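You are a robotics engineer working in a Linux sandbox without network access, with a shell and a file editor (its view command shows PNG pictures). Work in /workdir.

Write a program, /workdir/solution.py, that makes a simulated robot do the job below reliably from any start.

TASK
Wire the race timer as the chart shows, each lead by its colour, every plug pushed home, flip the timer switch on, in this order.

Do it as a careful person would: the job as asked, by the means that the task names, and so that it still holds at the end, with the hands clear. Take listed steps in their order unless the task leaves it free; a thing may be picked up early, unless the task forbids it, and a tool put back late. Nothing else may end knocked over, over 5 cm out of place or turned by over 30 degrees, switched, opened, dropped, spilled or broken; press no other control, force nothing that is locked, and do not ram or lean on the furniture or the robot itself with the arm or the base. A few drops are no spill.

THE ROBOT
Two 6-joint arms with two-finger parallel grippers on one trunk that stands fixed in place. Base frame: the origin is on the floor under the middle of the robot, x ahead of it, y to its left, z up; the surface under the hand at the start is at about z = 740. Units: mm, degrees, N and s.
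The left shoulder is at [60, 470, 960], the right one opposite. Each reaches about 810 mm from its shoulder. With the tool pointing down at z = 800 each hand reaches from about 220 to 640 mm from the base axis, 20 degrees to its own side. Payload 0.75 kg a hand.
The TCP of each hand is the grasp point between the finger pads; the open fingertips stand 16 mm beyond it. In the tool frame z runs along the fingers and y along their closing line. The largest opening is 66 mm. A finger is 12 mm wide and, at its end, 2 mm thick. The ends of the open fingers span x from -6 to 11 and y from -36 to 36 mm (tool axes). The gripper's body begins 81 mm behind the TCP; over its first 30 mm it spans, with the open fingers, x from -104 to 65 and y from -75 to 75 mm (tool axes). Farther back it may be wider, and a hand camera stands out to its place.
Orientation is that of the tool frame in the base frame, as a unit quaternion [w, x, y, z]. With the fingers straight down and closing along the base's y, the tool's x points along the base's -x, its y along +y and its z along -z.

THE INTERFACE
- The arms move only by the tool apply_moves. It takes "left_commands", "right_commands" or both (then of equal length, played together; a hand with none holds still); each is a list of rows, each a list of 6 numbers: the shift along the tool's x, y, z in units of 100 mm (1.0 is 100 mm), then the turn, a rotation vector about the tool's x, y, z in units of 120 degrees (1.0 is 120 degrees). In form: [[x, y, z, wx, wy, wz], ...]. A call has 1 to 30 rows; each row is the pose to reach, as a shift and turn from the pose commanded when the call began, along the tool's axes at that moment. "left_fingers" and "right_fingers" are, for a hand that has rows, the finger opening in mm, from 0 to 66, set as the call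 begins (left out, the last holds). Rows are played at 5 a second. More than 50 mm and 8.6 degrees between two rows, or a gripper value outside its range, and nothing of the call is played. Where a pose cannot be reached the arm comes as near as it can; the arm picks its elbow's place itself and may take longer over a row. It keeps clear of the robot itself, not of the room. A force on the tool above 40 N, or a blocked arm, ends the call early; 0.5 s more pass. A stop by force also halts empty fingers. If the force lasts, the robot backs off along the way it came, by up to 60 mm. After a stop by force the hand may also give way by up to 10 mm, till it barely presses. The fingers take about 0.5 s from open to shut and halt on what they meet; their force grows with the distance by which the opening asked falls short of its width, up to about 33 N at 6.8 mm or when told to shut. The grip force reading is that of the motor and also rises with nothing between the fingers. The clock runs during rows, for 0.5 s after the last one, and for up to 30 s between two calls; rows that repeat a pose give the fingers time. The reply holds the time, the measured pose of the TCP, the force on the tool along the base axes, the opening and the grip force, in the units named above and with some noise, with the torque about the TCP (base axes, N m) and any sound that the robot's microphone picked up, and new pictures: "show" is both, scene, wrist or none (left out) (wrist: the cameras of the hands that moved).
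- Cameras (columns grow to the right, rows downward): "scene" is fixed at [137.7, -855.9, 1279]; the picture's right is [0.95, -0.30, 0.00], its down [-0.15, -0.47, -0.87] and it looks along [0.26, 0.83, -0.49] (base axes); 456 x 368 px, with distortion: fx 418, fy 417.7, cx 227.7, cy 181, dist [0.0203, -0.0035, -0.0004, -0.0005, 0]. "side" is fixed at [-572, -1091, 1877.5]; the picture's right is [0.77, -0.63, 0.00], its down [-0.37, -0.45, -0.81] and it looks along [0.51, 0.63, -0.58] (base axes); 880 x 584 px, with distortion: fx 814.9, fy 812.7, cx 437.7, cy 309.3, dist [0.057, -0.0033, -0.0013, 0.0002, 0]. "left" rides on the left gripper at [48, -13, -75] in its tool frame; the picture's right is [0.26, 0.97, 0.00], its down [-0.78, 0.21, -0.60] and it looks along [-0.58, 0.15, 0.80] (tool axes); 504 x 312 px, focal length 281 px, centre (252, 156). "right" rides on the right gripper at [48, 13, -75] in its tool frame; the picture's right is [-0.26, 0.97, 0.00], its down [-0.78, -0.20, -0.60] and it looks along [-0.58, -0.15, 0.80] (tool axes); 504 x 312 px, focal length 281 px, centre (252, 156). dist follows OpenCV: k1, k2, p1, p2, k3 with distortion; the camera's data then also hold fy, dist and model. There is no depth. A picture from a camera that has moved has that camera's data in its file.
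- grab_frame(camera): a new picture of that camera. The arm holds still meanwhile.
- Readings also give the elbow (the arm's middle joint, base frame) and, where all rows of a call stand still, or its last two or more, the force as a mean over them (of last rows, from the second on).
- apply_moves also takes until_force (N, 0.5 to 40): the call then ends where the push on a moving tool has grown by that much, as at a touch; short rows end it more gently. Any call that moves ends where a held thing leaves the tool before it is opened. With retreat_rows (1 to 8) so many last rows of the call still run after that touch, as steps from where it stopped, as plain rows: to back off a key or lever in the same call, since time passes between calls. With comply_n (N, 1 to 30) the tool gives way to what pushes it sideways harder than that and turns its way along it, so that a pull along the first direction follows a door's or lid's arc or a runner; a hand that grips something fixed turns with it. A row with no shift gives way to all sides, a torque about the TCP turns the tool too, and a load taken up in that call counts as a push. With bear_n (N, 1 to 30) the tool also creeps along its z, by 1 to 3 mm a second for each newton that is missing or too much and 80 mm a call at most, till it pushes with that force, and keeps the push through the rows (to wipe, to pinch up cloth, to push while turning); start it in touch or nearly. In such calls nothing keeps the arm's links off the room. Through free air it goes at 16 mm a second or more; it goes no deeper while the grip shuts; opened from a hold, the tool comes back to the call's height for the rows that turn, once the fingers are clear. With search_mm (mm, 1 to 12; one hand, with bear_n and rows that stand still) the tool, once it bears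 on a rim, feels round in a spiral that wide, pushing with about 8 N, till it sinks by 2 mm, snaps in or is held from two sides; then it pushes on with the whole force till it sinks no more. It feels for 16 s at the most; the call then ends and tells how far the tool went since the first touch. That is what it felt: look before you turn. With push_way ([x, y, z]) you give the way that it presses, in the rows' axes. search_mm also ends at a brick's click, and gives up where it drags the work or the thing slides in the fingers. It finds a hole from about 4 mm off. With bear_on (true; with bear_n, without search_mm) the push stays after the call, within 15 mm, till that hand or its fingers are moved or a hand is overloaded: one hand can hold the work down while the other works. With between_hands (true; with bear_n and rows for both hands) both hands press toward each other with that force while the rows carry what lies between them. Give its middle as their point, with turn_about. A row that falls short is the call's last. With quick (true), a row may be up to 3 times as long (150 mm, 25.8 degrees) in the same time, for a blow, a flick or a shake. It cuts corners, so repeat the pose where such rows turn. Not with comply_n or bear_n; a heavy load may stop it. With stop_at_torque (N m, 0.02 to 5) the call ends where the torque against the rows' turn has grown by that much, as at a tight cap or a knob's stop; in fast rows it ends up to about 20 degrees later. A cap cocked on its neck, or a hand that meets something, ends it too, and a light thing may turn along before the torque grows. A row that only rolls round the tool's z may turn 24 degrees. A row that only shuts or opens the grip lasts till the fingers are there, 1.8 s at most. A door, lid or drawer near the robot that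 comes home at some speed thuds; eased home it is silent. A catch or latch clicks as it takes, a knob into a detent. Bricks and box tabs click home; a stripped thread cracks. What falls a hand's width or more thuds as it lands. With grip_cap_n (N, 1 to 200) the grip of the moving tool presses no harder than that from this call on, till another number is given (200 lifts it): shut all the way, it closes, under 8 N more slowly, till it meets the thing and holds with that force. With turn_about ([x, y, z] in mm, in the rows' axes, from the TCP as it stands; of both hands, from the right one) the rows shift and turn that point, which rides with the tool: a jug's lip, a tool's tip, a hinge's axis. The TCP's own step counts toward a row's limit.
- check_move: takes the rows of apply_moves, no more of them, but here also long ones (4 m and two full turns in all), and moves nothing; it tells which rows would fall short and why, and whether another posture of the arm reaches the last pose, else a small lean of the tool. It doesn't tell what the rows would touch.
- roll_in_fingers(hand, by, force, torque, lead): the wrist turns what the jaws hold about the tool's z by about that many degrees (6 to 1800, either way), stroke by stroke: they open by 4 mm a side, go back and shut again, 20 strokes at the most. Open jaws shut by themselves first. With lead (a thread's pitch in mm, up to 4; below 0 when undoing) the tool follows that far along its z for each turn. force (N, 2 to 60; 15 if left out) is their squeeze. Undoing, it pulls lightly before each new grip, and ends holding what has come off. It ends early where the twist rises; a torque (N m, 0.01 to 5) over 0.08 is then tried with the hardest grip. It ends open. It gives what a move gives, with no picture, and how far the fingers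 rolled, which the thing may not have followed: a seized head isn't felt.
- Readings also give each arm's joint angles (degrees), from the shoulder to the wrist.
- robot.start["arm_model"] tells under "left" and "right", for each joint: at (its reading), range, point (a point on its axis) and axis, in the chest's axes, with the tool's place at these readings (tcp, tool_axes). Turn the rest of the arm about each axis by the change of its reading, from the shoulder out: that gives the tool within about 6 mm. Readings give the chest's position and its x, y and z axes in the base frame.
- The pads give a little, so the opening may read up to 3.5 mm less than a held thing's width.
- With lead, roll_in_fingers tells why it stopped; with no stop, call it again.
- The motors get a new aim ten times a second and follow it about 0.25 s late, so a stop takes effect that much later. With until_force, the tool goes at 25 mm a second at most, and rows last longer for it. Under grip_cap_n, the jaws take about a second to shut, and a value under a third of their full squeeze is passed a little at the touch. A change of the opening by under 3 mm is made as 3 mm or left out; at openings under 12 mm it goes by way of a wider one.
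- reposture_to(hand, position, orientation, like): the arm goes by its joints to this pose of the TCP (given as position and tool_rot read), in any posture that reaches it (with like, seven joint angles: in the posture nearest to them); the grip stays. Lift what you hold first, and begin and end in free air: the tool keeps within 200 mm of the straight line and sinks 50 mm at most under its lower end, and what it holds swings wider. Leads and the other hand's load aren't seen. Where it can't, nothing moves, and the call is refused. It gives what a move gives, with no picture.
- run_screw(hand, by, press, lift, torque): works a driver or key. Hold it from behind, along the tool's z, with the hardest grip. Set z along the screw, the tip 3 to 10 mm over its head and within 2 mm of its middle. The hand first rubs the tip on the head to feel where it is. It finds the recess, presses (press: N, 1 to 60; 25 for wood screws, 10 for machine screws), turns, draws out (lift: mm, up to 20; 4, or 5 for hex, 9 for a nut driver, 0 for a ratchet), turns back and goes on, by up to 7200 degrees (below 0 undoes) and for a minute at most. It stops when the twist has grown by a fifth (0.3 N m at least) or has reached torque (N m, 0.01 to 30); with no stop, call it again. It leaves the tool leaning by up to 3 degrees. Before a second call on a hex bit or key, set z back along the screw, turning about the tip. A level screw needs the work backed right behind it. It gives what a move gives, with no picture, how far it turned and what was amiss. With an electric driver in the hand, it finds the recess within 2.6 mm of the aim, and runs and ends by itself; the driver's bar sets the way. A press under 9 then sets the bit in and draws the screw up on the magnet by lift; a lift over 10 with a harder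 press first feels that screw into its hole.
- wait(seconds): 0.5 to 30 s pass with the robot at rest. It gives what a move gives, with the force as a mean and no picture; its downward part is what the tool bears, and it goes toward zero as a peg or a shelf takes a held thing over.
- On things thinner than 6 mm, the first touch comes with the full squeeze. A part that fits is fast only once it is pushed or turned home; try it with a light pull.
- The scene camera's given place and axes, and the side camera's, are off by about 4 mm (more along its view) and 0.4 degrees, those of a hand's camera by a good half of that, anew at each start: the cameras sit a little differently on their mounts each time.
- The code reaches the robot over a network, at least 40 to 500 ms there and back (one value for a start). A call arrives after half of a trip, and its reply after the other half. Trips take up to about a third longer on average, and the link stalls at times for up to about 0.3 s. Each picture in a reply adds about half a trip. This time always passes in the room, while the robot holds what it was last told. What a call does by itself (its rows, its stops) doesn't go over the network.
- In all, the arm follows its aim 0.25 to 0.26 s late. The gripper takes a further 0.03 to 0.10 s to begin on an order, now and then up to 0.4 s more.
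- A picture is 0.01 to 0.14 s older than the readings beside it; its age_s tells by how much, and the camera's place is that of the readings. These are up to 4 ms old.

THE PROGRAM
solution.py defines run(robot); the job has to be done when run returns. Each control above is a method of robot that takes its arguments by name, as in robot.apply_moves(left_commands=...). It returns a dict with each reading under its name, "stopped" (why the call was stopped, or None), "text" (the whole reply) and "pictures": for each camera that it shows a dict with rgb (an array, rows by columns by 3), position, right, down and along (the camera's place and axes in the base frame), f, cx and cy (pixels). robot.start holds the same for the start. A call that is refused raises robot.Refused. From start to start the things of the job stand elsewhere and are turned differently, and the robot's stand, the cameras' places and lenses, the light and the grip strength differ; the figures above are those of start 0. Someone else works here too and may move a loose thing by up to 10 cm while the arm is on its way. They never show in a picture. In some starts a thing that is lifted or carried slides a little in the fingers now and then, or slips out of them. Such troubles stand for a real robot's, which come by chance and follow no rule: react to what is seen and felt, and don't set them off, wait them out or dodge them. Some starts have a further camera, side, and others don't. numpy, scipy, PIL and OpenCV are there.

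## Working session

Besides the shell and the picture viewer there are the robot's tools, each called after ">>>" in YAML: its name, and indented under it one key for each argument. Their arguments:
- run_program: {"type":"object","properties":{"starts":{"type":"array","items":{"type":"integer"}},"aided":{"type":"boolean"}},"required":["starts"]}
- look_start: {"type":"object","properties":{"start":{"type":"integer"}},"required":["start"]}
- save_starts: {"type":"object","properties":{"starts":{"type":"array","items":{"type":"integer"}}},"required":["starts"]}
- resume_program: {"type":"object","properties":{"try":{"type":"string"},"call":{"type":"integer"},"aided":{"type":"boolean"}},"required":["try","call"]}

Start 0 reads:
clock: 0.0
left_position: [384.8, 161.1, 977.3]
left_tool_rot: [-0.006, 0.002, 1.0, 0.006]
left_force: [0.2, 0.2, 0.3]
left_ft_torque: [0.02, 0.0, 0.01]
left_gripper_width: 66.1
left_grip_force: 0.0
left_joint angles: [43.6, 19.3, 0.0, 79.6, 0.0, 82.1, 43.4]
left_elbow: [171.7, 363.1, 1224.0]
right_position: [269.3, -104.4, 1083.1]
right_tool_rot: [-0.003, -0.002, 1.0, -0.007]
right_force: [-0.2, 0.5, 0.0]
right_ft_torque: [-0.02, 0.01, -0.02]
right_gripper_width: 66.1
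right_grip_force: 0.0
right_joint angles: [60.2, 13.5, 0.0, 68.0, -0.1, 99.5, 60.0]
right_elbow: [122.9, -358.9, 1238.2]
chest position: [0.2, -0.2, 960.0]
chest axes: [[1.0, 0.0, 0.0], [0.0, 1.0, 0.0], [0.0, 0.0, 1.0]]
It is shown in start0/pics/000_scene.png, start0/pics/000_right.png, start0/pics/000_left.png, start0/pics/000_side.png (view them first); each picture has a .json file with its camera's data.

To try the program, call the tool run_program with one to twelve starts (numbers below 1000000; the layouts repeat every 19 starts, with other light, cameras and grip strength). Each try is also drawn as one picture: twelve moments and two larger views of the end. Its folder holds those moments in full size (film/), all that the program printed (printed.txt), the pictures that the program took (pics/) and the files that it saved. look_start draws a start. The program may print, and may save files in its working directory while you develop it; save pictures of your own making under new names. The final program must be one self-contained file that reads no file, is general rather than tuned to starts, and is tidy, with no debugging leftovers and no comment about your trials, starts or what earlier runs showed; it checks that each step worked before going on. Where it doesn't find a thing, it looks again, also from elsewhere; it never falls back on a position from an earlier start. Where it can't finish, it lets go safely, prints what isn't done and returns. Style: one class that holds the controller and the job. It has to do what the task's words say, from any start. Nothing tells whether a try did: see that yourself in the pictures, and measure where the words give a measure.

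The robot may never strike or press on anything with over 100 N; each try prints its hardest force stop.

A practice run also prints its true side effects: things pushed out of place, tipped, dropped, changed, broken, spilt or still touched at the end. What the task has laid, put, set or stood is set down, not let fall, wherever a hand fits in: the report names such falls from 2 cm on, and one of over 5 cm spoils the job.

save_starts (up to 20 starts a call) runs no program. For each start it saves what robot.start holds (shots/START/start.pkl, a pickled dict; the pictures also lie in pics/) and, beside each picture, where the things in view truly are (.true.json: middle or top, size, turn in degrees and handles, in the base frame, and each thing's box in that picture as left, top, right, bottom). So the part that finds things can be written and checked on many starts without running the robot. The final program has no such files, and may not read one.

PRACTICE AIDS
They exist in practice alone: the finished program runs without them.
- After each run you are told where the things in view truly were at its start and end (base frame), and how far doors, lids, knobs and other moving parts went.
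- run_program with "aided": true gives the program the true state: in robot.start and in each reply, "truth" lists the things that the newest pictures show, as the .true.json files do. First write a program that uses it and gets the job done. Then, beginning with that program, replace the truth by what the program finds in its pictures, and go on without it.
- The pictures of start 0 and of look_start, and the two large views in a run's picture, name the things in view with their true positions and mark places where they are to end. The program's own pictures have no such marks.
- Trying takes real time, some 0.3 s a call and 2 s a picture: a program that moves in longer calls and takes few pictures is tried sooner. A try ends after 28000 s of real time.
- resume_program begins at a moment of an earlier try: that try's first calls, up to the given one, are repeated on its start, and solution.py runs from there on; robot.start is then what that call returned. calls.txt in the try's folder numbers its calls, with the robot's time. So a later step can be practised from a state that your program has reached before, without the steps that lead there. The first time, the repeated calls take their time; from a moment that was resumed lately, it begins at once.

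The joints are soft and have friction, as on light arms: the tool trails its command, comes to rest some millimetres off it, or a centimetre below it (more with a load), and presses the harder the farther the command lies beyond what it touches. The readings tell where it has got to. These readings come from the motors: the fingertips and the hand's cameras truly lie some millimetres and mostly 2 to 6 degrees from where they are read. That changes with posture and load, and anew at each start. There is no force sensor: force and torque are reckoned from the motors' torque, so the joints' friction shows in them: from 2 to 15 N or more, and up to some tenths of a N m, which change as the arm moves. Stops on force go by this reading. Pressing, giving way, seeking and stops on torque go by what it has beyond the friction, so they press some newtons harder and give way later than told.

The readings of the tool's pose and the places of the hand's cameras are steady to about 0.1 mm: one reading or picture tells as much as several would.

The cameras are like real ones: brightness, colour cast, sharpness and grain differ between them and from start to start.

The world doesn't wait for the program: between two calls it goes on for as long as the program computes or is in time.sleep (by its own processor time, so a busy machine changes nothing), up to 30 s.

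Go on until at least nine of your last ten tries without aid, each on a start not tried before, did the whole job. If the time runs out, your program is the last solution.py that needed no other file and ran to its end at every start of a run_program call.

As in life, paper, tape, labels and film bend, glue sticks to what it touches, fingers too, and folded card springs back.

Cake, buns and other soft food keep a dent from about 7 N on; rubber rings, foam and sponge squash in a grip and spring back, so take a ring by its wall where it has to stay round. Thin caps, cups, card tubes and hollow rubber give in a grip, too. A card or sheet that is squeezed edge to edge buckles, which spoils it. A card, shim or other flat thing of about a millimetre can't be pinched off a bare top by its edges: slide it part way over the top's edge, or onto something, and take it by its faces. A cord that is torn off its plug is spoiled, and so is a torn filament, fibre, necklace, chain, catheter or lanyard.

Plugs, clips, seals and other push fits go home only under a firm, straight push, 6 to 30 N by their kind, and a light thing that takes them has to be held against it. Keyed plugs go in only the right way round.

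```bash
cd /workdir; ls -laR . | head -50; cat start0/pics/*.json; nproc; free -g; python3 -c "import numpy, scipy, cv2, PIL; print(numpy.__version__, scipy.__version__, cv2.__version__, PIL.__version__)"; python3 --version; pip list 2>/dev/null
```

```text
.:
total 16
drwxr-xr-x  4 agent agent 4096 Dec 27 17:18 .
drwxr-xr-x 22 root  root  4096 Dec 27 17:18 ..
drwxr-xr-x  2 agent agent 4096 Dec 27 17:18 pics
drwxr-xr-x  3 agent agent 4096 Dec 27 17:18 start0

./pics:
total 8
drwxr-xr-x 2 agent agent 4096 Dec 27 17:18 .
drwxr-xr-x 4 agent agent 4096 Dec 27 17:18 ..

./start0:
total 12
drwxr-xr-x 3 agent agent 4096 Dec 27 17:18 .
drwxr-xr-x 4 agent agent 4096 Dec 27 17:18 ..
drwxr-xr-x 2 agent agent 4096 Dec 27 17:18 pics

./start0/pics:
total 1472
drwxr-xr-x 2 agent agent   4096 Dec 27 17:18 .
drwxr-xr-x 3 agent agent   4096 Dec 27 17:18 ..
-rw-r--r-- 1 agent agent    194 Jan  1  1970 000_left.json
-rw-r--r-- 1 agent agent 242648 Jan  1  1970 000_left.png
-rw-r--r-- 1 agent agent    197 Jan  1  1970 000_right.json
-rw-r--r-- 1 agent agent 271716 Jan  1  1970 000_right.png
-rw-r--r-- 1 agent agent    275 Jan  1  1970 000_scene.json
-rw-r--r-- 1 agent agent 274250 Jan  1  1970 000_scene.png
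-rw-r--r-- 1 agent agent    277 Jan  1  1970 000_side.json
-rw-r--r-- 1 agent agent 684983 Jan  1  1970 000_side.png
{"position": [338.4, 147.1, 1052.7], "right": [-0.2525, 0.9674, 0.0162], "down": [0.783, 0.1944, 0.5908], "along": [0.5685, 0.1619, -0.8066], "f": 281.4, "cx": 252.0, "cy": 156.0, "age_s": 0.12}{"position": [221.8, -90.9, 1158.7], "right": [0.2527, 0.9674, -0.0144], "down": [0.7798, -0.1949, 0.595], "along": [0.5729, -0.1616, -0.8036], "f": 281.4, "cx": 252.0, "cy": 156.0, "age_s": 0.094}{"position": [137.7, -855.9, 1279.0], "right": [0.9539, -0.3001, 0.0], "down": [-0.1485, -0.472, -0.869], "along": [0.2608, 0.8289, -0.4948], "f": 418.0, "cx": 227.7, "cy": 181.0, "fy": 417.7, "dist": [0.0203, -0.0035, -0.0004, -0.0005, 0], "model": "radial", "age_s": 0.098}{"position": [-572.0, -1091.0, 1877.5], "right": [0.7747, -0.6323, 0.0], "down": [-0.3688, -0.4518, -0.8123], "along": [0.5136, 0.6293, -0.5832], "f": 814.9, "cx": 437.7, "cy": 309.3, "fy": 812.7, "dist": [0.057, -0.0033, -0.0013, 0.0002, 0], "model": "radial", "age_s": 0.126}2
               total        used        free      shared  buff/cache   available
Mem:               3           0           3           0           0           3
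Swap:              0           0           0
2.3.5 1.16.1 4.12.0 12.3.0
Python 3.13.15
```

View /workdir/start0/pics/000_scene.png

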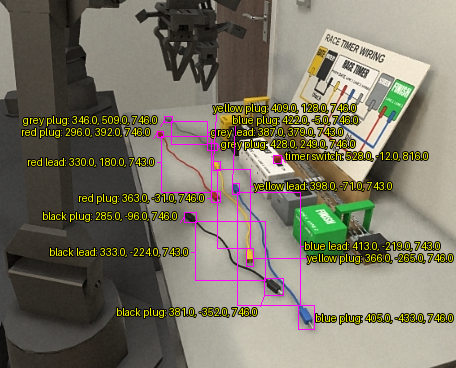

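View /workdir/start0/pics/000_right.png

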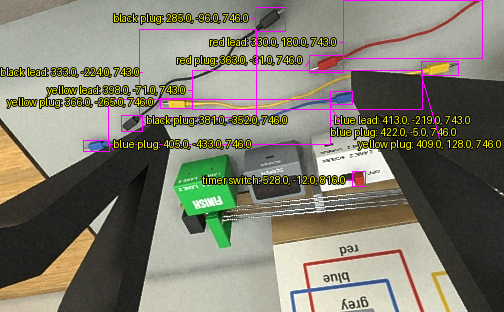

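View /workdir/start0/pics/000_left.png

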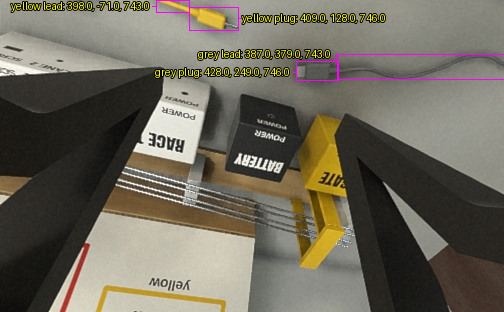

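View /workdir/start0/pics/000_side.png

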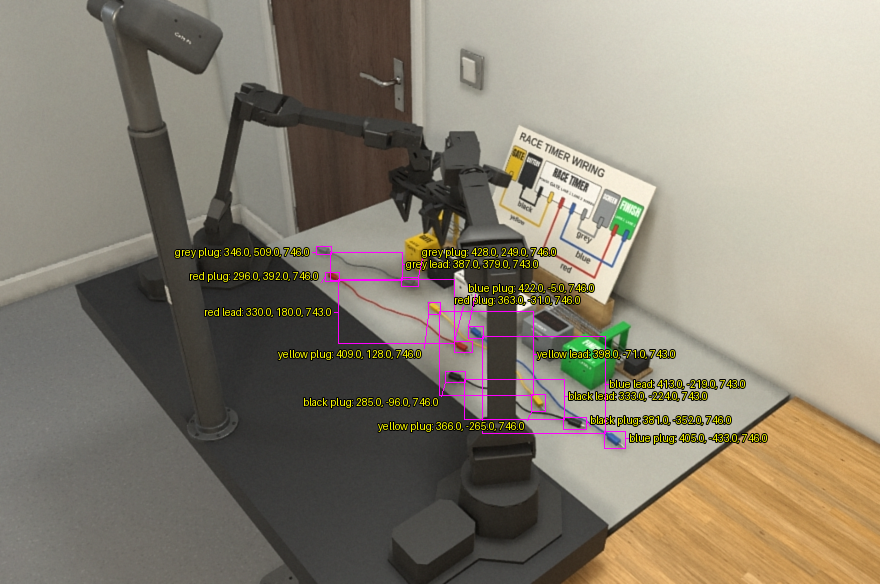

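>>> save_starts:
  starts: [0,1,2,3,4,5,6,7,8,9,10,11,12,13,14,15,16,17,18]

```text
shots/0: start.pkl, pics/000_scene.true.json, pics/000_right.true.json, pics/000_left.true.json, pics/000_side.true.json
shots/1: start.pkl, pics/000_scene.true.json, pics/000_right.true.json, pics/000_left.true.json, pics/000_side.true.json
shots/2: start.pkl, pics/000_scene.true.json, pics/000_right.true.json, pics/000_left.true.json, pics/000_side.true.json
shots/3: start.pkl, pics/000_scene.true.json, pics/000_right.true.json, pics/000_left.true.json, pics/000_side.true.json
shots/4: start.pkl, pics/000_scene.true.json, pics/000_right.true.json, pics/000_left.true.json, pics/000_side.true.json
shots/5: start.pkl, pics/000_scene.true.json, pics/000_right.true.json, pics/000_left.true.json, pics/000_side.true.json
shots/6: start.pkl, pics/000_scene.true.json, pics/000_right.true.json, pics/000_left.true.json, pics/000_side.true.json
shots/7: start.pkl, pics/000_scene.true.json, pics/000_right.true.json, pics/000_left.true.json, pics/000_side.true.json
shots/8: start.pkl, pics/000_scene.true.json, pics/000_right.true.json, pics/000_left.true.json, pics/000_side.true.json
shots/9: start.pkl, pics/000_scene.true.json, pics/000_right.true.json, pics/000_left.true.json, pics/000_side.true.json
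shots/10: start.pkl, pics/000_scene.true.json, pics/000_right.true.json, pics/000_left.true.json, pics/000_side.true.json
shots/11: start.pkl, pics/000_scene.true.json, pics/000_right.true.json, pics/000_left.true.json, pics/000_side.true.json
shots/12: start.pkl, pics/000_scene.true.json, pics/000_right.true.json, pics/000_left.true.json, pics/000_side.true.json
shots/13: start.pkl, pics/000_scene.true.json, pics/000_right.true.json, pics/000_left.true.json, pics/000_side.true.json
shots/14: start.pkl, pics/000_scene.true.json, pics/000_right.true.json, pics/000_left.true.json, pics/000_side.true.json
shots/15: start.pkl, pics/000_scene.true.json, pics/000_right.true.json, pics/000_left.true.json, pics/000_side.true.json
shots/16: start.pkl, pics/000_scene.true.json, pics/000_right.true.json, pics/000_left.true.json, pics/000_side.true.json
shots/17: start.pkl, pics/000_scene.true.json, pics/000_right.true.json, pics/000_left.true.json, pics/000_side.true.json
shots/18: start.pkl, pics/000_scene.true.json, pics/000_right.true.json, pics/000_left.true.json, pics/000_side.true.json
```

```bash
cd /workdir; ls shots/0 shots/0/pics; cat shots/0/pics/000_scene.true.json; echo; python3 -c "
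import pickle
s=pickle.load(open('shots/0/start.pkl','rb'))
for k,v in s.items():
    if k=='pictures':
        for c,p in v.items(): print(c,{a:(b if a!='rgb' else b.shape) for a,b in p.items()})
    else: print(k,':',v)
"
```

```text
shots/0:
pics
start.pkl

shots/0/pics:
000_left.json
000_left.png
000_left.true.json
000_right.json
000_right.png
000_right.true.json
000_scene.json
000_scene.png
000_scene.true.json
000_side.json
000_side.png
000_side.true.json
{"time_s": 0.0, "things": [{"name": "red lead", "centre": [330.0, 180.0, 743.0], "corners": [[299.0, 369.0, 746.0], [360.0, -8.0, 746.0], [360.0, -8.0, 746.0], [299.0, 369.0, 746.0]], "top_z": 746.0, "box": [161, 136, 211, 192]}, {"name": "red plug", "centre": [296.0, 392.0, 746.0], "size": [13.0, 13.0, 50.0], "yaw": 9.0, "tilt": 90, "foot_top_z": [740.0, 753.0], "box": [157, 131, 163, 137]}, {"name": "red plug", "centre": [363.0, -31.0, 746.0], "size": [13.0, 13.0, 50.0], "yaw": -171.0, "tilt": 90, "foot_top_z": [740.0, 753.0], "box": [211, 191, 220, 202]}, {"name": "black lead", "centre": [333.0, -224.0, 743.0], "corners": [[293.0, -115.0, 746.0], [373.0, -333.0, 746.0], [373.0, -333.0, 746.0], [293.0, -115.0, 746.0]], "top_z": 746.0, "box": [195, 221, 265, 280]}, {"name": "black plug", "centre": [285.0, -96.0, 746.0], "size": [13.0, 13.0, 46.0], "yaw": 20.0, "tilt": 90, "foot_top_z": [740.0, 753.0], "box": [184, 212, 196, 222]}, {"name": "black plug", "centre": [381.0, -352.0, 746.0], "size": [13.0, 13.0, 46.0], "yaw": -160.0, "tilt": 90, "foot_top_z": [740.0, 753.0], "box": [264, 278, 283, 295]}, {"name": "grey lead", "centre": [387.0, 379.0, 743.0], "corners": [[352.0, 489.0, 746.0], [422.0, 268.0, 746.0], [422.0, 268.0, 746.0], [352.0, 489.0, 746.0]], "top_z": 746.0, "box": [171, 121, 207, 144]}, {"name": "grey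 plug", "centre": [346.0, 509.0, 746.0], "size": [18.0, 13.0, 45.0], "yaw": 18.0, "tilt": 90, "foot_top_z": [740.0, 753.0], "box": [164, 116, 172, 122]}, {"name": "grey plug", "centre": [428.0, 249.0, 746.0], "size": [18.0, 13.0, 45.0], "yaw": -162.0, "tilt": 90, "foot_top_z": [740.0, 753.0], "box": [207, 143, 217, 150]}, {"name": "blue lead", "centre": [413.0, -219.0, 743.0], "corners": [[405.0, -410.0, 746.0], [405.0, -410.0, 746.0], [421.0, -28.0, 746.0], [421.0, -28.0, 746.0]], "top_z": 746.0, "box": [237, 192, 300, 305]}, {"name": "blue plug", "centre": [422.0, -5.0, 746.0], "size": [13.0, 13.0, 50.0], "yaw": -2.0, "tilt": 90, "foot_top_z": [740.0, 753.0], "box": [232, 183, 239, 194]}, {"name": "blue plug", "centre": [405.0, -433.0, 746.0], "size": [13.0, 13.0, 50.0], "yaw": 179.0, "tilt": 90, "foot_top_z": [740.0, 753.0], "box": [298, 305, 314, 329]}, {"name": "yellow lead", "centre": [398.0, -71.0, 743.0], "corners": [[372.0, -243.0, 746.0], [372.0, -243.0, 746.0], [409.0, 105.0, 746.0], [409.0, 105.0, 746.0]], "top_z": 746.0, "box": [217, 169, 250, 248]}, {"name": "yellow plug", "centre": [409.0, 128.0, 746.0], "size": [13.0, 13.0, 50.0], "yaw": -2.0, "tilt": 90, "foot_top_z": [740.0, 753.0], "box": [213, 161, 220, 170]}, {"name": "yellow plug", "centre": [366.0, -265.0, 746.0], "size": [13.0, 13.0, 50.0], "yaw": 164.0, "tilt": 90, "foot_top_z": [740.0, 753.0], "box": [246, 248, 253, 266]}, {"name": "timer switch", "centre": [528.0, -12.0, 816.0], "moves": "slides", "axis": [0.0, -1.0, 0.0], "now": 0.0, "shut_open": [0.0, 15.0], "box": [273, 155, 281, 163]}]}
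stopped : None
text : clock: 0.0
left_position: [384.8, 161.1, 977.3]
left_tool_rot: [-0.006, 0.002, 1.0, 0.006]
left_force: [0.2, 0.2, 0.3]
left_ft_torque: [0.02, 0.0, 0.01]
left_gripper_width: 66.1
left_grip_force: 0.0
left_joint angles: [43.6, 19.3, 0.0, 79.6, 0.0, 82.1, 43.4]
left_elbow: [171.7, 363.1, 1224.0]
right_position: [269.3, -104.4, 1083.1]
right_tool_rot: [-0.003, -0.002, 1.0, -0.007]
right_force: [-0.2, 0.5, 0.0]
right_ft_torque: [-0.02, 0.01, -0.02]
right_gripper_width: 66.1
right_grip_force: 0.0
right_joint angles: [60.2, 13.5, 0.0, 68.0, -0.1, 99.5, 60.0]
right_elbow: [122.9, -358.9, 1238.2]
chest position: [0.2, -0.2, 960.0]
chest axes: [[1.0, 0.0, 0.0], [0.0, 1.0, 0.0], [0.0, 0.0, 1.0]]
clock : 0.0
left_position : [384.8, 161.1, 977.3]
left_tool_rot : [-0.006, 0.002, 1.0, 0.006]
left_force : [0.2, 0.2, 0.3]
left_ft_torque : [0.02, 0.0, 0.01]
left_gripper_width : 66.1
left_grip_force : 0.0
left_joint angles : [43.6, 19.3, 0.0, 79.6, 0.0, 82.1, 43.4]
left_elbow : [171.7, 363.1, 1224.0]
right_position : [269.3, -104.4, 1083.1]
right_tool_rot : [-0.003, -0.002, 1.0, -0.007]
right_force : [-0.2, 0.5, 0.0]
right_ft_torque : [-0.02, 0.01, -0.02]
right_gripper_width : 66.1
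right_grip_force : 0.0
right_joint angles : [60.2, 13.5, 0.0, 68.0, -0.1, 99.5, 60.0]
right_elbow : [122.9, -358.9, 1238.2]
chest position : [0.2, -0.2, 960.0]
chest axes : [[1.0, 0.0, 0.0], [0.0, 1.0, 0.0], [0.0, 0.0, 1.0]]
scene {'position': array([ 137.7, -855.9, 1279. ]), 'right': array([ 0.9539, -0.3001,  0.    ]), 'down': array([-0.1485, -0.472 , -0.869 ]), 'along': array([ 0.2608,  0.8289, -0.4948]), 'f': 418.0, 'cx': 227.7, 'cy': 181.0, 'fy': 417.7, 'dist': array([ 0.0203, -0.0035, -0.0004, -0.0005,  0.    ]), 'model': 'radial', 'age_s': 0.098, 'rgb': (368, 456, 3)}
right {'position': array([ 221.8,  -90.9, 1158.7]), 'right': array([ 0.2527,  0.9674, -0.0144]), 'down': array([ 0.7798, -0.1949,  0.595 ]), 'along': array([ 0.5729, -0.1616, -0.8036]), 'f': 281.4, 'cx': 252.0, 'cy': 156.0, 'age_s': 0.094, 'rgb': (312, 504, 3)}
left {'position': array([ 338.4,  147.1, 1052.7]), 'right': array([-0.2525,  0.9674,  0.0162]), 'down': array([0.783 , 0.1944, 0.5908]), 'along': array([ 0.5685,  0.1619, -0.8066]), 'f': 281.4, 'cx': 252.0, 'cy': 156.0, 'age_s': 0.12, 'rgb': (312, 504, 3)}
side {'position': array([ -572. , -1091. ,  1877.5]), 'right': array([ 0.7747, -0.6323,  0.    ]), 'down': array([-0.3688, -0.4518, -0.8123]), 'along': array([ 0.5136,  0.6293, -0.5832]), 'f': 814.9, 'cx': 437.7, 'cy': 309.3, 'fy': 812.7, 'dist': array([ 0.057 , -0.0033, -0.0013,  0.0002,  0.    ]), 'model': 'radial', 'age_s': 0.126, 'rgb': (584, 880, 3)}
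arm_model : {'left': {'at': [43.6, 19.28, 0.0, 79.63, -0.04, 82.12, 43.36], 'range': [[-175.0, 175.0], [-104.0, 70.0], [0.0, 0.0], [2.0, 178.0], [-175.0, 175.0], [-105.0, 126.0], [-175.0, 175.0]], 'point': [[60.0, 470.0, -48.0], [60.0, 470.0, 0.0], [60.0, 470.0, 0.0], [172.4, 362.9, 263.5], [315.5, 226.7, 232.5], [387.1, 158.5, 217.0], [385.7, 159.9, 112.3]], 'axis': [[0.0, 0.0, -1.0], [0.6896, 0.7242, 0.0], [0.0, 0.0, 0.0], [0.6896, 0.7242, 0.0], [-0.7154, 0.6813, 0.1549], [0.6897, 0.7241, 0.0006], [0.0126, -0.0129, 0.9998]], 'slides': [False, False, False, False, False, False, False], 'tcp': [384.6, 161.1, 17.3], 'tool_axes': [[-0.9999, 0.0033, 0.0119], [0.0035, 0.9999, 0.0128], [-0.0118, 0.0129, -0.9998]]}, 'right': {'at': [60.24, 13.46, 0.0, 67.96, -0.06, 99.51, 59.97], 'range': [[-175.0, 175.0], [-104.0, 70.0], [0.0, 0.0], [2.0, 178.0], [-175.0, 175.0], [-105.0, 126.0], [-175.0, 175.0]], 'point': [[60.0, -470.0, -48.1], [60.0, -470.0, 0.0], [60.0, -470.0, 0.0], [123.4, -359.1, 277.9], [221.6, -187.4, 307.8], [270.6, -101.6, 322.7], [269.9, -103.1, 218.0]], 'axis': [[0.0, 0.0, 1.0], [-0.8681, 0.4964, 0.0], [0.0, 0.0, 0.0], [-0.8681, 0.4964, 0.0], [0.4908, 0.8584, 0.1493], [-0.868, 0.4965, -0.001], [-0.0072, -0.0146, -0.9999]], 'slides': [False, False, False, False, False, False, False], 'tcp': [269.3, -104.5, 123.0], 'tool_axes': [[-1.0, -0.0036, 0.0064], [-0.0037, 0.9999, -0.0145], [-0.0064, -0.0146, -0.9999]]}}
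```

```bash
cd /workdir; mkdir -p tmp; cat > tmp/sheet.py <<'E'
import pickle, numpy as np, cv2
from PIL import Image
ims=[]
for i in range(19):
    s=pickle.load(open(f'shots/{i}/start.pkl','rb'))
    print(i, list(s['pictures']), s['left_position'], s['right_position'], s['chest position'], s['pictures']['scene']['position'], s['pictures']['scene']['rgb'].shape, s['pictures']['left']['rgb'].shape, s['pictures']['left']['f'], s['arm_model']['left']['point'][1])
    ims.append(s['pictures']['scene']['rgb'])
for k in range(0,19,6):
    sub=ims[k:k+6]
    H=max(i.shape[0] for i in sub);W=max(i.shape[1] for i in sub)
    c=np.zeros((2*H,3*W,3),np.uint8)
    for j,im in enumerate(sub):
        c[(j//3)*H:(j//3)*H+im.shape[0],(j%3)*W:(j%3)*W+im.shape[1]]=im
    Image.fromarray(c).save(f'tmp/sheet{k}.png')
E
python3 tmp/sheet.py
```

```text
0 ['scene', 'right', 'left', 'side'] [384.8, 161.1, 977.3] [269.3, -104.4, 1083.1] [0.2, -0.2, 960.0] [ 137.7 -855.9 1279. ] (368, 456, 3) (312, 504, 3) 281.4 [60.0, 470.0, 0.0]
1 ['scene', 'right', 'left', 'side'] [336.7, 105.0, 1002.0] [264.1, -116.3, 1064.8] [-0.0, 0.1, 960.1] [   4.4 -820.6 1190.5] (368, 456, 3) (312, 504, 3) 281.4 [60.0, 470.0, 0.0]
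2 ['scene', 'right', 'left', 'side'] [265.6, 114.6, 1073.1] [329.8, -124.8, 1052.7] [0.0, -0.1, 960.0] [ 229.  -994.6 1157.9] (368, 456, 3) (312, 504, 3) 281.4 [60.0, 470.0, 0.0]
3 ['scene', 'right', 'left', 'side'] [315.1, 161.2, 1070.5] [334.9, -109.2, 1034.3] [0.0, 0.2, 960.1] [  56.4 -852.4 1202.4] (368, 456, 3) (312, 504, 3) 281.4 [60.0, 470.0, 0.0]
4 ['scene', 'right', 'left', 'side'] [375.0, 183.3, 1017.4] [336.2, -104.9, 1028.4] [-0.3, 0.1, 959.9] [ 583.5 -797.  1874.4] (368, 456, 3) (312, 504, 3) 281.4 [60.0, 470.0, 0.0]
5 ['scene', 'right', 'left', 'side'] [312.5, 165.2, 1038.8] [332.4, -115.9, 1003.0] [0.0, 0.0, 960.1] [-248.6 -499.6 1428. ] (368, 456, 3) (312, 504, 3) 281.4 [60.0, 470.0, 0.0]
6 ['scene', 'right', 'left', 'side'] [329.1, 127.1, 1053.8] [264.9, -115.0, 1066.1] [-0.1, 0.1, 959.9] [ 200.5 -770.4 1420.1] (368, 456, 3) (312, 504, 3) 281.4 [60.0, 470.0, 0.0]
7 ['scene', 'right', 'left', 'side'] [335.8, 108.5, 1002.5] [340.2, -242.7, 1102.0] [-0.1, -0.1, 960.0] [ 265.2 -905.7 1143.8] (368, 456, 3) (312, 504, 3) 281.4 [60.0, 470.0, 0.0]
8 ['scene', 'right', 'left', 'side'] [316.1, 157.1, 1060.9] [278.1, -74.1, 1054.4] [-0.1, 0.1, 960.0] [ 164.9 -823.  1109.3] (368, 456, 3) (312, 504, 3) 281.4 [60.0, 470.0, 0.0]
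9 ['scene', 'right', 'left', 'side'] [360.7, 209.6, 1054.0] [337.3, -100.4, 977.1] [0.0, 0.0, 960.2] [  -5.3  837.5 1400.6] (368, 456, 3) (312, 504, 3) 281.4 [60.0, 470.0, 0.0]
10 ['scene', 'right', 'left', 'side'] [369.9, 194.1, 1027.6] [326.7, -133.5, 1023.0] [-0.3, 0.0, 959.8] [ 112.  -827.6 1184.5] (368, 456, 3) (312, 504, 3) 281.4 [60.0, 470.0, 0.0]
11 ['scene', 'right', 'left', 'side'] [326.3, 134.1, 1000.6] [321.6, -143.5, 1031.7] [-0.0, 0.1, 960.0] [ 190.7  780.3 1367.5] (368, 456, 3) (312, 504, 3) 281.4 [60.0, 470.0, 0.0]
12 ['scene', 'right', 'left', 'side'] [345.1, 70.8, 1033.6] [369.2, -286.5, 1092.2] [0.1, -0.0, 960.0] [  710.3 -1206.   2198.7] (368, 456, 3) (312, 504, 3) 281.4 [60.0, 470.0, 0.0]
13 ['scene', 'right', 'left', 'side'] [308.1, 172.8, 1065.7] [323.3, -141.5, 1050.4] [-0.1, 0.0, 960.1] [  98.5 -836.3 1146.6] (368, 456, 3) (312, 504, 3) 281.4 [60.0, 470.0, 0.0]
14 ['scene', 'right', 'left', 'side'] [364.5, 203.5, 1005.4] [339.0, -94.0, 1003.5] [0.0, -0.1, 960.2] [  88.5 -810.5 1062.1] (368, 456, 3) (312, 504, 3) 281.4 [60.0, 470.0, 0.0]
15 ['scene', 'right', 'left', 'side'] [328.0, 130.3, 1008.5] [384.3, -226.2, 1018.3] [-0.1, 0.1, 960.1] [ 163.8 -920.9 1077.5] (368, 456, 3) (312, 504, 3) 281.4 [60.0, 470.0, 0.0]
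16 ['scene', 'right', 'left', 'side'] [324.8, 138.9, 1048.3] [341.6, -84.6, 998.8] [-0.1, -0.0, 960.0] [ 597.3 -661.7 1523.4] (368, 456, 3) (312, 504, 3) 281.4 [60.0, 470.0, 0.0]
17 ['scene', 'right', 'left', 'side'] [378.0, 175.4, 977.4] [321.7, -144.8, 1034.4] [0.1, 0.0, 959.9] [ 530.6  620.6 1694. ] (368, 456, 3) (312, 504, 3) 281.4 [60.0, 470.0, 0.0]
18 ['scene', 'right', 'left', 'side'] [327.1, 132.8, 1015.9] [342.4, -80.6, 977.3] [0.0, 0.0, 959.9] [-123.9 1463.2 1743.3] (368, 456, 3) (312, 504, 3) 281.4 [60.0, 470.0, 0.0]
```

View /workdir/tmp/sheet0.png

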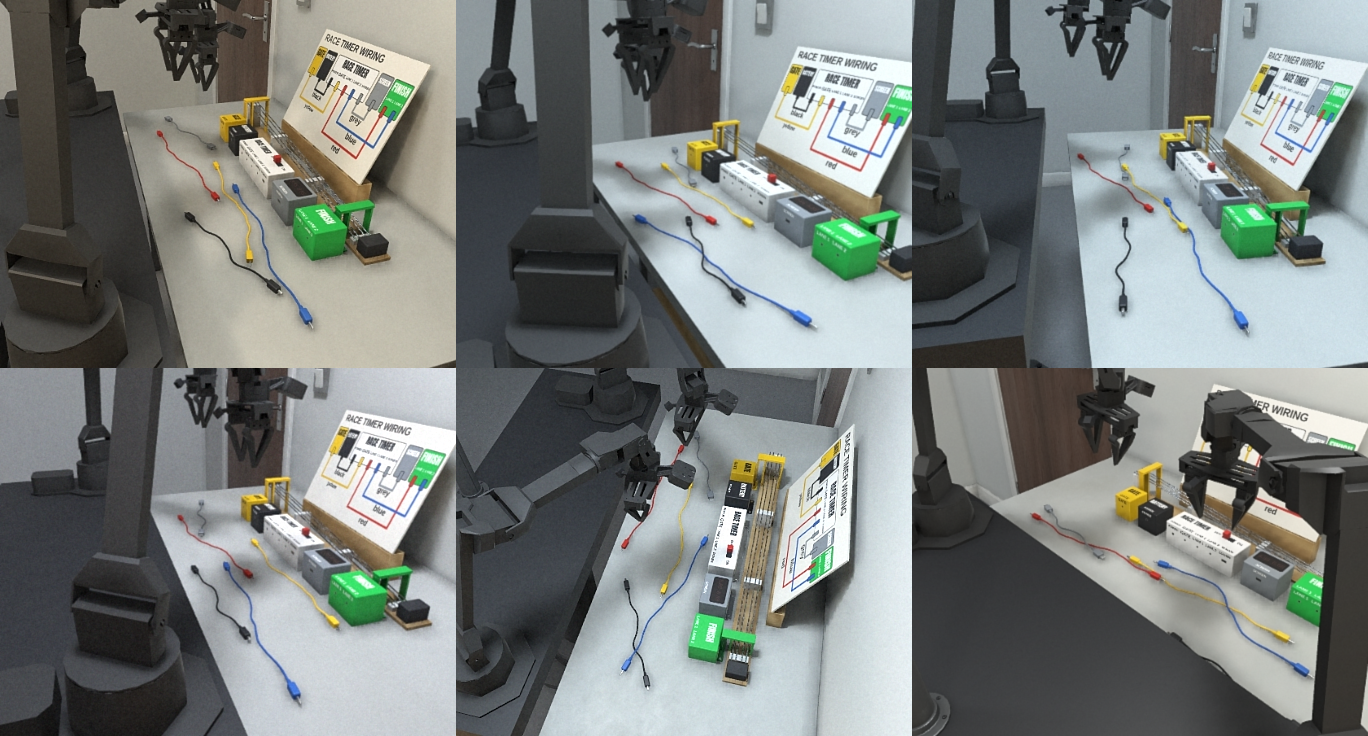

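View /workdir/tmp/sheet6.png

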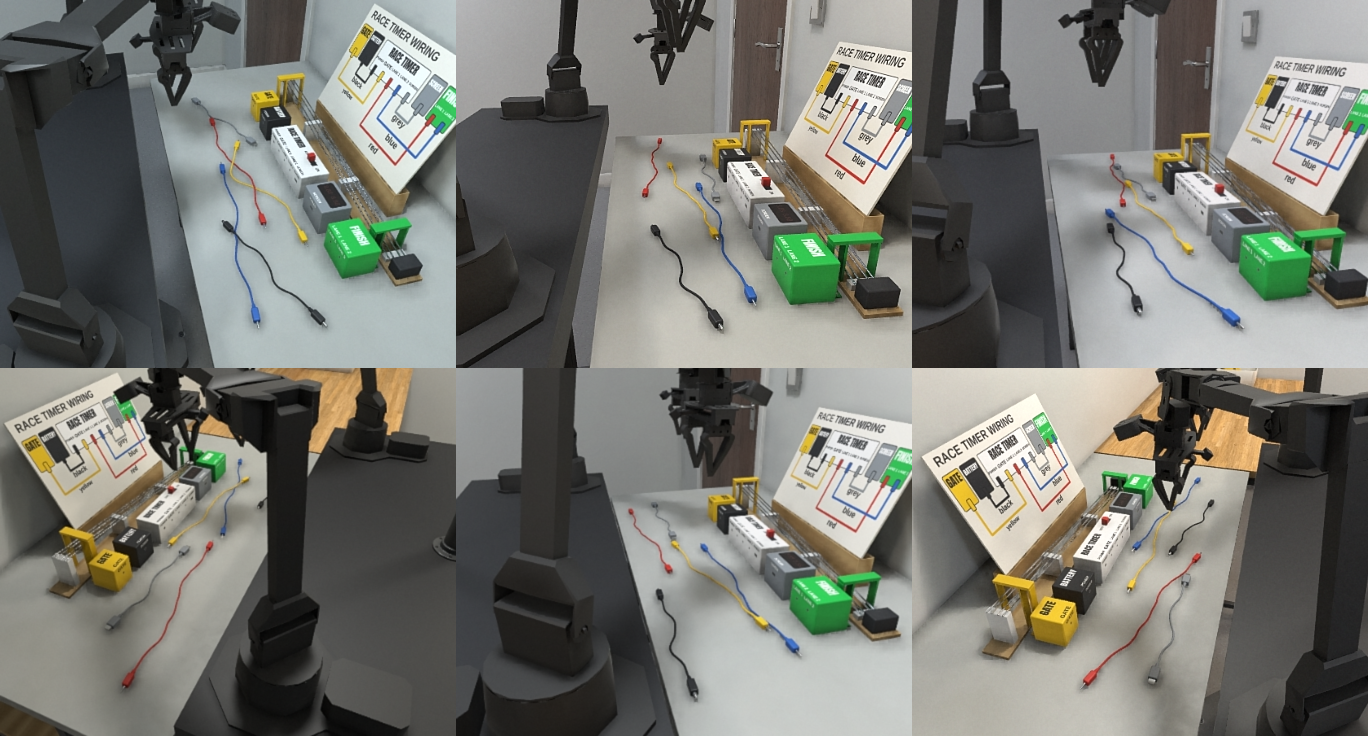

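View /workdir/tmp/sheet12.png

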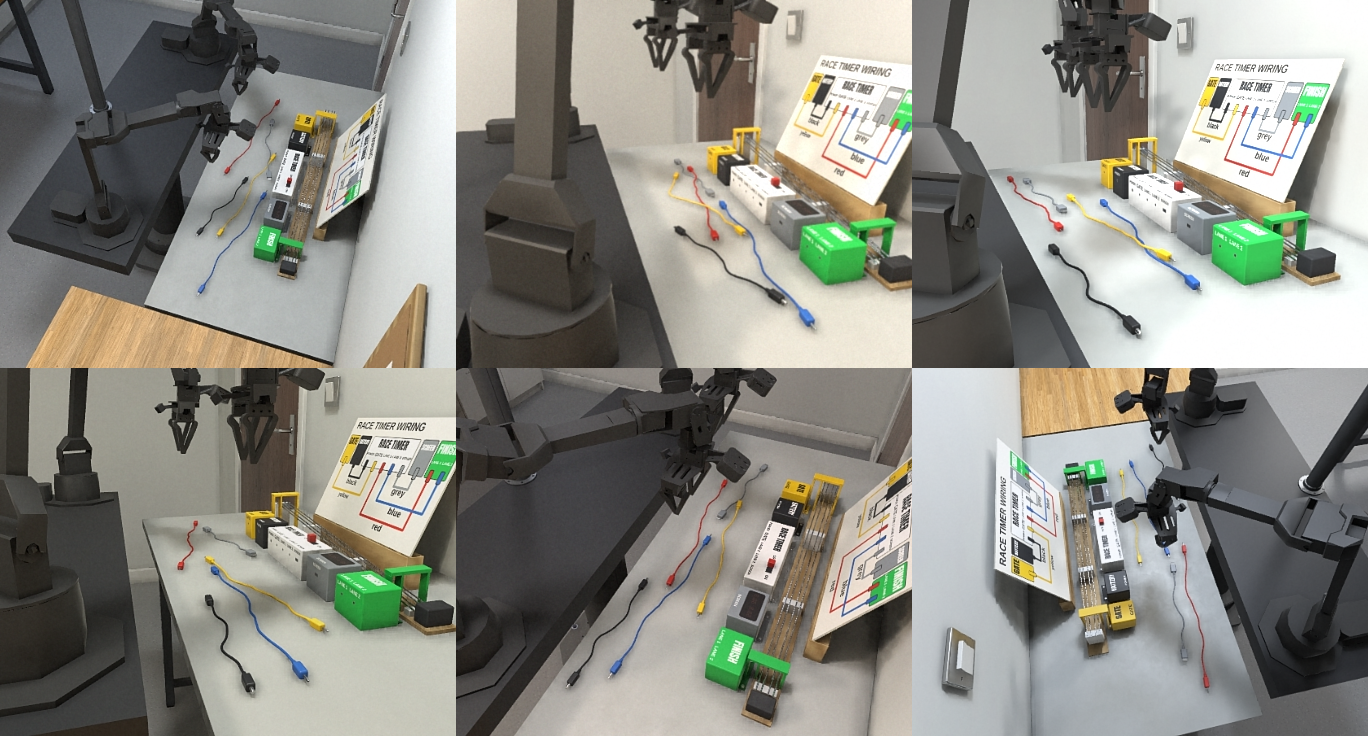

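```bash
cd /workdir; cat > tmp/tr.py <<'E'
import json, glob
for i in range(19):
    th={}
    for f in sorted(glob.glob(f'shots/{i}/pics/*.true.json')):
        for t in json.load(open(f))['things']:
            th[(t['name'],tuple(t['centre']))]=t
    print('start',i)
    s=''
    for k in sorted(th):
        t=th[k]
        if 'plug' in t['name']: s+=f"  {t['name'][:3]} {[int(v) for v in t['centre']]} y{int(t['yaw'])}" + (f" t{t['tilt']}" if t['tilt']!=90 else '')
        elif 'switch' in t['name']: print('  sw',t['centre'],t['axis'])
        elif 'lead' not in t['name']: print(t)
    print(s)
E
python3 tmp/tr.py
python3 -c "
from PIL import Image
im=Image.open('/workdir/shots/0/pics/000_side.png').crop((400,110,700,430)).resize((1200,1280),Image.LANCZOS);im.save('/workdir/tmp/z.png')
"
```

```text
start 0
  sw [528.0, -12.0, 816.0] [0.0, -1.0, 0.0]
  bla [285, -96, 746] y20  bla [381, -352, 746] y-160  blu [405, -433, 746] y179  blu [422, -5, 746] y-2  gre [346, 509, 746] y18  gre [428, 249, 746] y-162  red [296, 392, 746] y9  red [363, -31, 746] y-171  yel [366, -265, 746] y164  yel [409, 128, 746] y-2
start 1
  sw [578.0, -62.0, 816.0] [0.0, -1.0, 0.0]
  bla [339, -319, 746] y-179  bla [378, -50, 746] y-18  blu [286, 4, 746] y20  blu [398, -408, 746] y-165  gre [480, 143, 746] y166  gre [546, 408, 746] y-14  red [346, 351, 746] y10  red [424, -70, 746] y-170  yel [460, 284, 746] y4  yel [490, -113, 746] y-176
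start 2
  sw [578.0, -62.0, 816.0] [0.0, -1.0, 0.0]
  bla [306, -452, 746] y171  bla [350, -182, 746] y-9  blu [463, -94, 746] y1  blu [468, -522, 746] y-179  gre [392, 87, 746] y170  gre [439, 356, 746] y-10  red [283, 283, 746] y18  red [414, -125, 746] y-162  yel [402, 165, 746] y9  yel [464, -228, 746] y-171
start 3
  sw [528.0, -12.0, 816.0] [0.0, -1.0, 0.0]
  bla [248, 3, 746] y6  bla [278, -269, 746] y-174  blu [300, -428, 746] y177  blu [326, -1, 746] y-3  gre [320, 221, 746] y164  gre [387, 484, 746] y-16  red [287, 360, 746] y5  red [363, -58, 746] y-169  yel [442, 109, 746] y1  yel [451, -288, 746] y-179
start 4
  sw [528.0, -12.0, 816.0] [0.0, -1.0, 0.0]
  bla [276, -143, 746] y27  bla [400, -387, 746] y-153  blu [341, -362, 747] y165 t88  blu [448, 52, 746] y-15  gre [331, 482, 746] y21  gre [430, 227, 746] y-159  red [232, -16, 746] y171  red [296, 407, 746] y-9  yel [361, 260, 746] y5  yel [376, -135, 746] y176
start 5
  sw [528.0, -12.0, 816.0] [0.0, -1.0, 0.0]
  bla [238, -381, 746] y179  bla [243, -107, 746] y-1  blu [351, -327, 746] y178  blu [400, 77, 746] y17  gre [316, 219, 747] y175 t87  gre [356, 489, 746] y-12  red [305, 480, 746] y6  red [356, 56, 746] y-174  yel [363, 138, 746] y5  yel [399, -258, 746] y-176
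start 6
  sw [578.0, -62.0, 816.0] [0.0, -1.0, 0.0]
  bla [346, -170, 746] y22  bla [450, -423, 746] y-158  blu [342, -394, 746] y175  blu [381, 32, 746] y-5  gre [378, 380, 746] y23  gre [486, 129, 746] y-157  red [402, 253, 746] y0  red [426, -170, 746] y178  yel [444, 119, 747] y-24 t88  yel [494, -241, 746] y-180
start 7
  sw [528.0, -112.0, 816.0] [0.0, -1.0, 0.0]
  bla [297, -163, 746] y15  bla [366, -428, 746] y-165  blu [413, 45, 746] y2  blu [428, -383, 746] y-178  gre [443, -19, 746] y177  gre [457, 254, 746] y-3  red [284, 20, 746] y172  red [345, 443, 746] y-8  yel [357, 204, 746] y8  yel [408, -191, 746] y-174
start 8
  sw [528.0, -12.0, 816.0] [0.0, -1.0, 0.0]
  bla [293, -279, 746] y178  bla [301, -6, 746] y-2  blu [313, 75, 746] y13  blu [412, -341, 746] y-167  gre [397, 435, 746] y7  gre [429, 163, 746] y-173  red [353, 128, 746] y173  red [402, 553, 746] y-7  yel [394, 268, 746] y4  yel [423, -129, 746] y-176
start 9
  sw [528.0, -12.0, 816.0] [0.0, -1.0, 0.0]
  bla [285, -414, 746] y178  bla [296, -140, 746] y-2  blu [346, 31, 746] y15  blu [458, -382, 746] y-164  gre [408, 145, 746] y175  gre [434, 417, 746] y-5  red [326, 525, 746] y4  red [355, 98, 746] y-176  yel [392, -266, 747] y163 t88  yel [455, 125, 746] y-4
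start 10
  sw [528.0, -12.0, 816.0] [0.0, -1.0, 0.0]
  bla [238, -380, 746] y179  bla [241, -106, 746] y-1  blu [397, 97, 746] y4  blu [428, -330, 746] y-176  gre [334, 471, 746] y0  gre [336, 198, 746] y-180  red [248, 425, 746] y5  red [283, -2, 746] y-175  yel [328, 134, 746] y11  yel [405, -256, 746] y-169
start 11
  sw [528.0, -12.0, 816.0] [0.0, -1.0, 0.0]
  bla [295, -298, 746] y168  bla [351, -30, 746] y-12  blu [361, -438, 746] y169  blu [447, -19, 746] y-11  gre [294, 75, 746] y179  gre [297, 348, 746] y-1  red [286, -18, 746] y164  red [407, 393, 746] y-16  yel [405, -265, 747] y-179 t89  yel [412, 133, 746] y-1
start 12
  sw [578.0, -112.0, 816.0] [0.0, -1.0, 0.0]
  bla [330, -365, 746] y162  bla [414, -105, 746] y-18  blu [406, -569, 746] y168  blu [498, -151, 746] y-12  gre [435, 211, 746] y6  gre [492, -55, 748] y-160 t86  red [336, -83, 746] y168  red [426, 335, 746] y-12  yel [397, -351, 746] y167  yel [486, 37, 746] y-12
start 13
  sw [528.0, -12.0, 816.0] [0.0, -1.0, 0.0]
  bla [296, -59, 746] y19  bla [384, -317, 746] y-161  blu [403, -379, 746] y177  blu [427, 48, 746] y-3  gre [407, 403, 746] y3  gre [422, 131, 746] y-177  red [357, -99, 746] y174  red [425, 325, 747] y1 t88  yel [372, 278, 746] y-23  yel [416, -93, 746] y-170
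start 14
  sw [528.0, -12.0, 816.0] [0.0, -1.0, 0.0]
  bla [252, -70, 746] y7  bla [284, -341, 746] y-173  blu [410, -276, 746] y179  blu [423, 152, 746] y-2  gre [298, 421, 746] y5  gre [323, 149, 746] y-175  red [260, 462, 746] y4  red [288, 35, 746] y-176  yel [364, 223, 746] y5  yel [417, -172, 747] y-165 t88
start 15
  sw [578.0, -62.0, 816.0] [0.0, -1.0, 0.0]
  bla [312, -452, 746] y178  bla [320, -179, 746] y-2  blu [367, -19, 746] y5  blu [387, -446, 746] y-180  gre [428, 351, 746] y12  gre [483, 84, 746] y-168  red [299, 29, 746] y165  red [411, 443, 746] y-15  yel [372, 58, 746] y14  yel [469, -328, 746] y-166
start 16
  sw [528.0, -12.0, 816.0] [0.0, -1.0, 0.0]
  bla [239, -417, 746] y177  bla [253, -144, 746] y-3  blu [305, -363, 746] y175  blu [339, 64, 746] y-5  gre [339, 177, 746] y171  gre [384, 446, 746] y-9  red [295, 319, 746] y2  red [309, -109, 746] y-178  yel [370, 241, 746] y6  yel [410, -155, 746] y-174
start 17
  sw [528.0, -12.0, 816.0] [0.0, -1.0, 0.0]
  bla [233, -120, 746] y8  bla [270, -391, 746] y-172  blu [327, 108, 746] y6  blu [369, -318, 746] y-174  gre [323, 173, 746] y172  gre [362, 443, 746] y-8  red [268, 107, 746] y173  red [323, 531, 746] y-7  yel [417, -278, 746] y179  yel [425, 120, 746] y-1
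start 18
  sw [528.0, -12.0, 816.0] [0.0, -1.0, 0.0]
  bla [243, 1, 746] y20  bla [385, -229, 747] y-134 t88  blu [287, 14, 746] y12  blu [377, -404, 746] y-165  gre [307, 155, 746] y175  gre [346, 424, 747] y-14 t89  red [300, 484, 746] y9  red [409, 72, 746] y-166  yel [420, -118, 746] y178  yel [437, 279, 746] y-2
```

View /workdir/tmp/z.png

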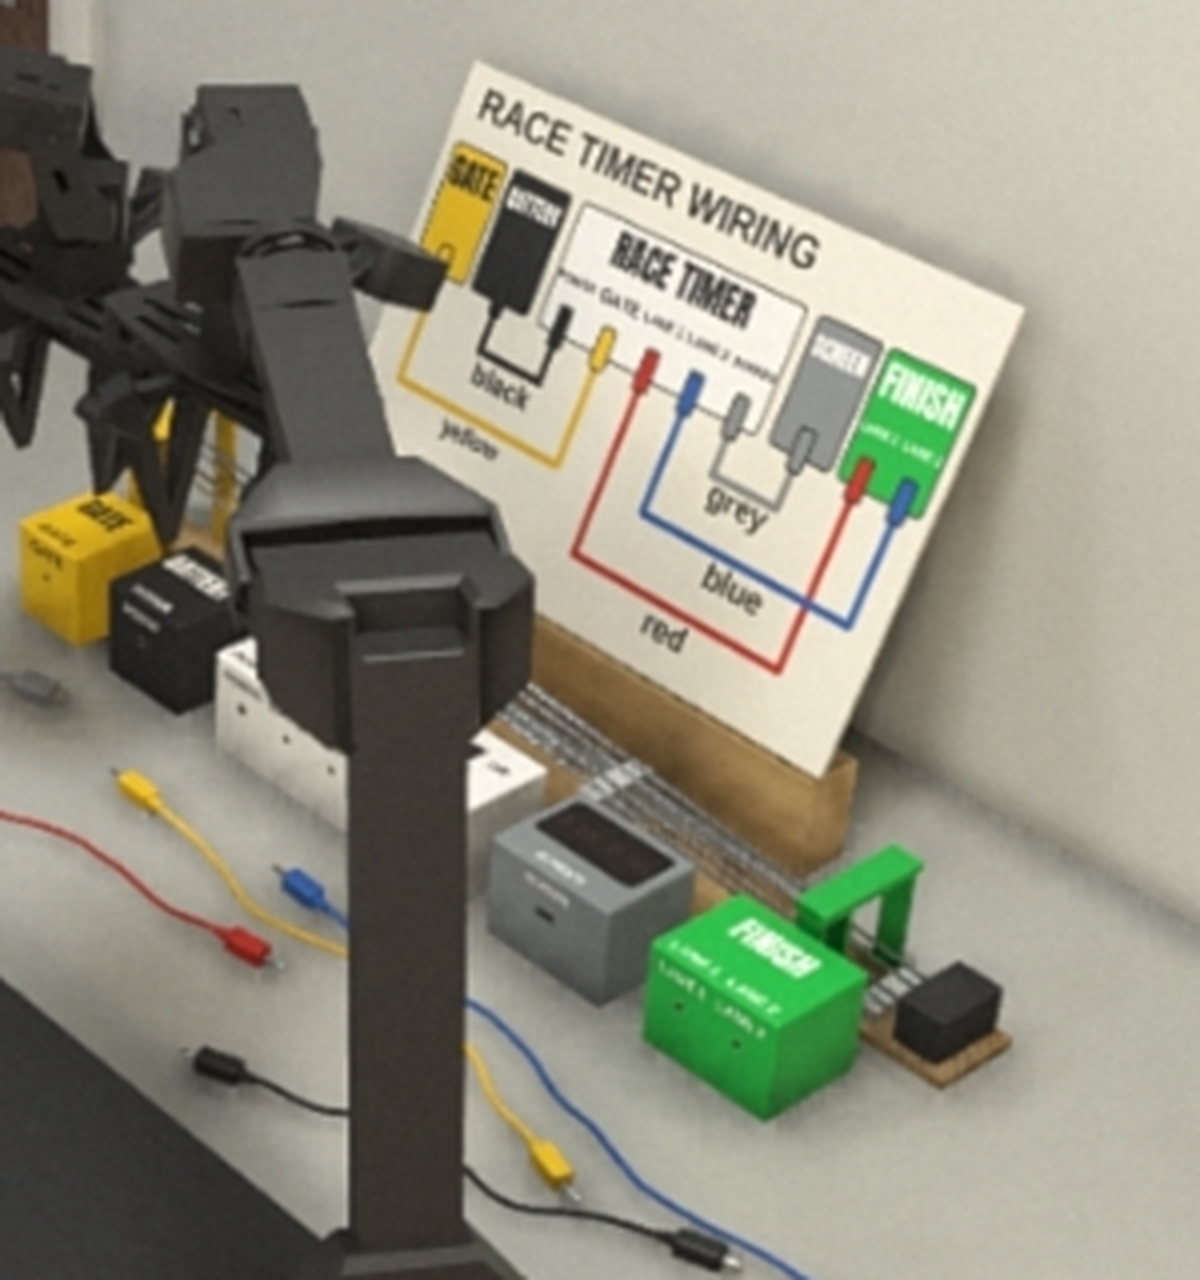

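```bash
cd /workdir; cat > solution.py <<'E'
import numpy as np, pickle, os, time
from scipy.spatial.transform import Rotation as Rot
def Rq(q): return Rot.from_quat([q[1],q[2],q[3],q[0]]).as_matrix()
def tool(heading, tilt):
    R0=np.diag([-1.,1,-1])
    return Rot.from_euler('z',heading,degrees=True).as_matrix()@Rot.from_euler('y',-tilt,degrees=True).as_matrix()@R0
class C:
    def __init__(s,robot):
        s.r=robot; s.last=robot.start; s.log=[]
    def pose(s,h): return np.array(s.last[h+'_position']),Rq(s.last[h+'_tool_rot'])
    def go(s,h,p,R,show='none',**k):
        p0,R0=s.pose(h)
        d=R0.T@(np.array(p)-p0); w=Rot.from_matrix(R0.T@R).as_rotvec(degrees=True)
        n=int(max(1,np.ceil(np.linalg.norm(d)/30),np.ceil(np.linalg.norm(w)/6)))
        rows=[list(d*(i+1)/n/100)+list(w*(i+1)/n/120) for i in range(n)]
        rows+=[rows[-1]]*2
        t=time.time()
        s.last=s.r.apply_moves(**{h+'_commands':rows},show=show,**k)
        p1,R1=s.pose(h)
        print(h,'t',s.last['clock'],'real %.1f'%(time.time()-t),'err',np.round(p1-p,1),np.round(Rot.from_matrix(R1@R.T).as_rotvec(degrees=True),1),s.last['stopped'],s.last[h+'_force'],s.last[h+'_joint angles'])
        if show!='none': s.log.append(s.last)
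def run(robot):
    print(os.getcwd(), os.path.exists('/workdir/tmp'), [a for a in dir(robot) if not a.startswith('_')])
    c=C(robot)
    c.go('left',[300,300,950],tool(0,20))
    print(c.last['text'])
    for p,hd,t in [([330,-250,900],0,30),([390,-250,830],0,40),([390,-130,830],0,40),([390,-20,830],0,40),([330,-20,900],0,30)]:
        c.go('right',p,tool(hd,t)); c.go('right',p,tool(hd,t),'wrist')
    print(c.last['text'])
    c.go('right',[300,-300,950],tool(0,20))
    for p,hd,t in [([330,200,900],0,30),([390,260,830],0,40),([390,120,830],0,40),([390,260,830],-72,20),([420,262,790],-72,20),([340,400,850],20,10),([350,490,790],108,10)]:
        c.go('left',p,tool(hd,t)); c.go('left',p,tool(hd,t),'wrist')
    pickle.dump(c.log,open('log.pkl','wb'))
E
```

```text
(no output)
```

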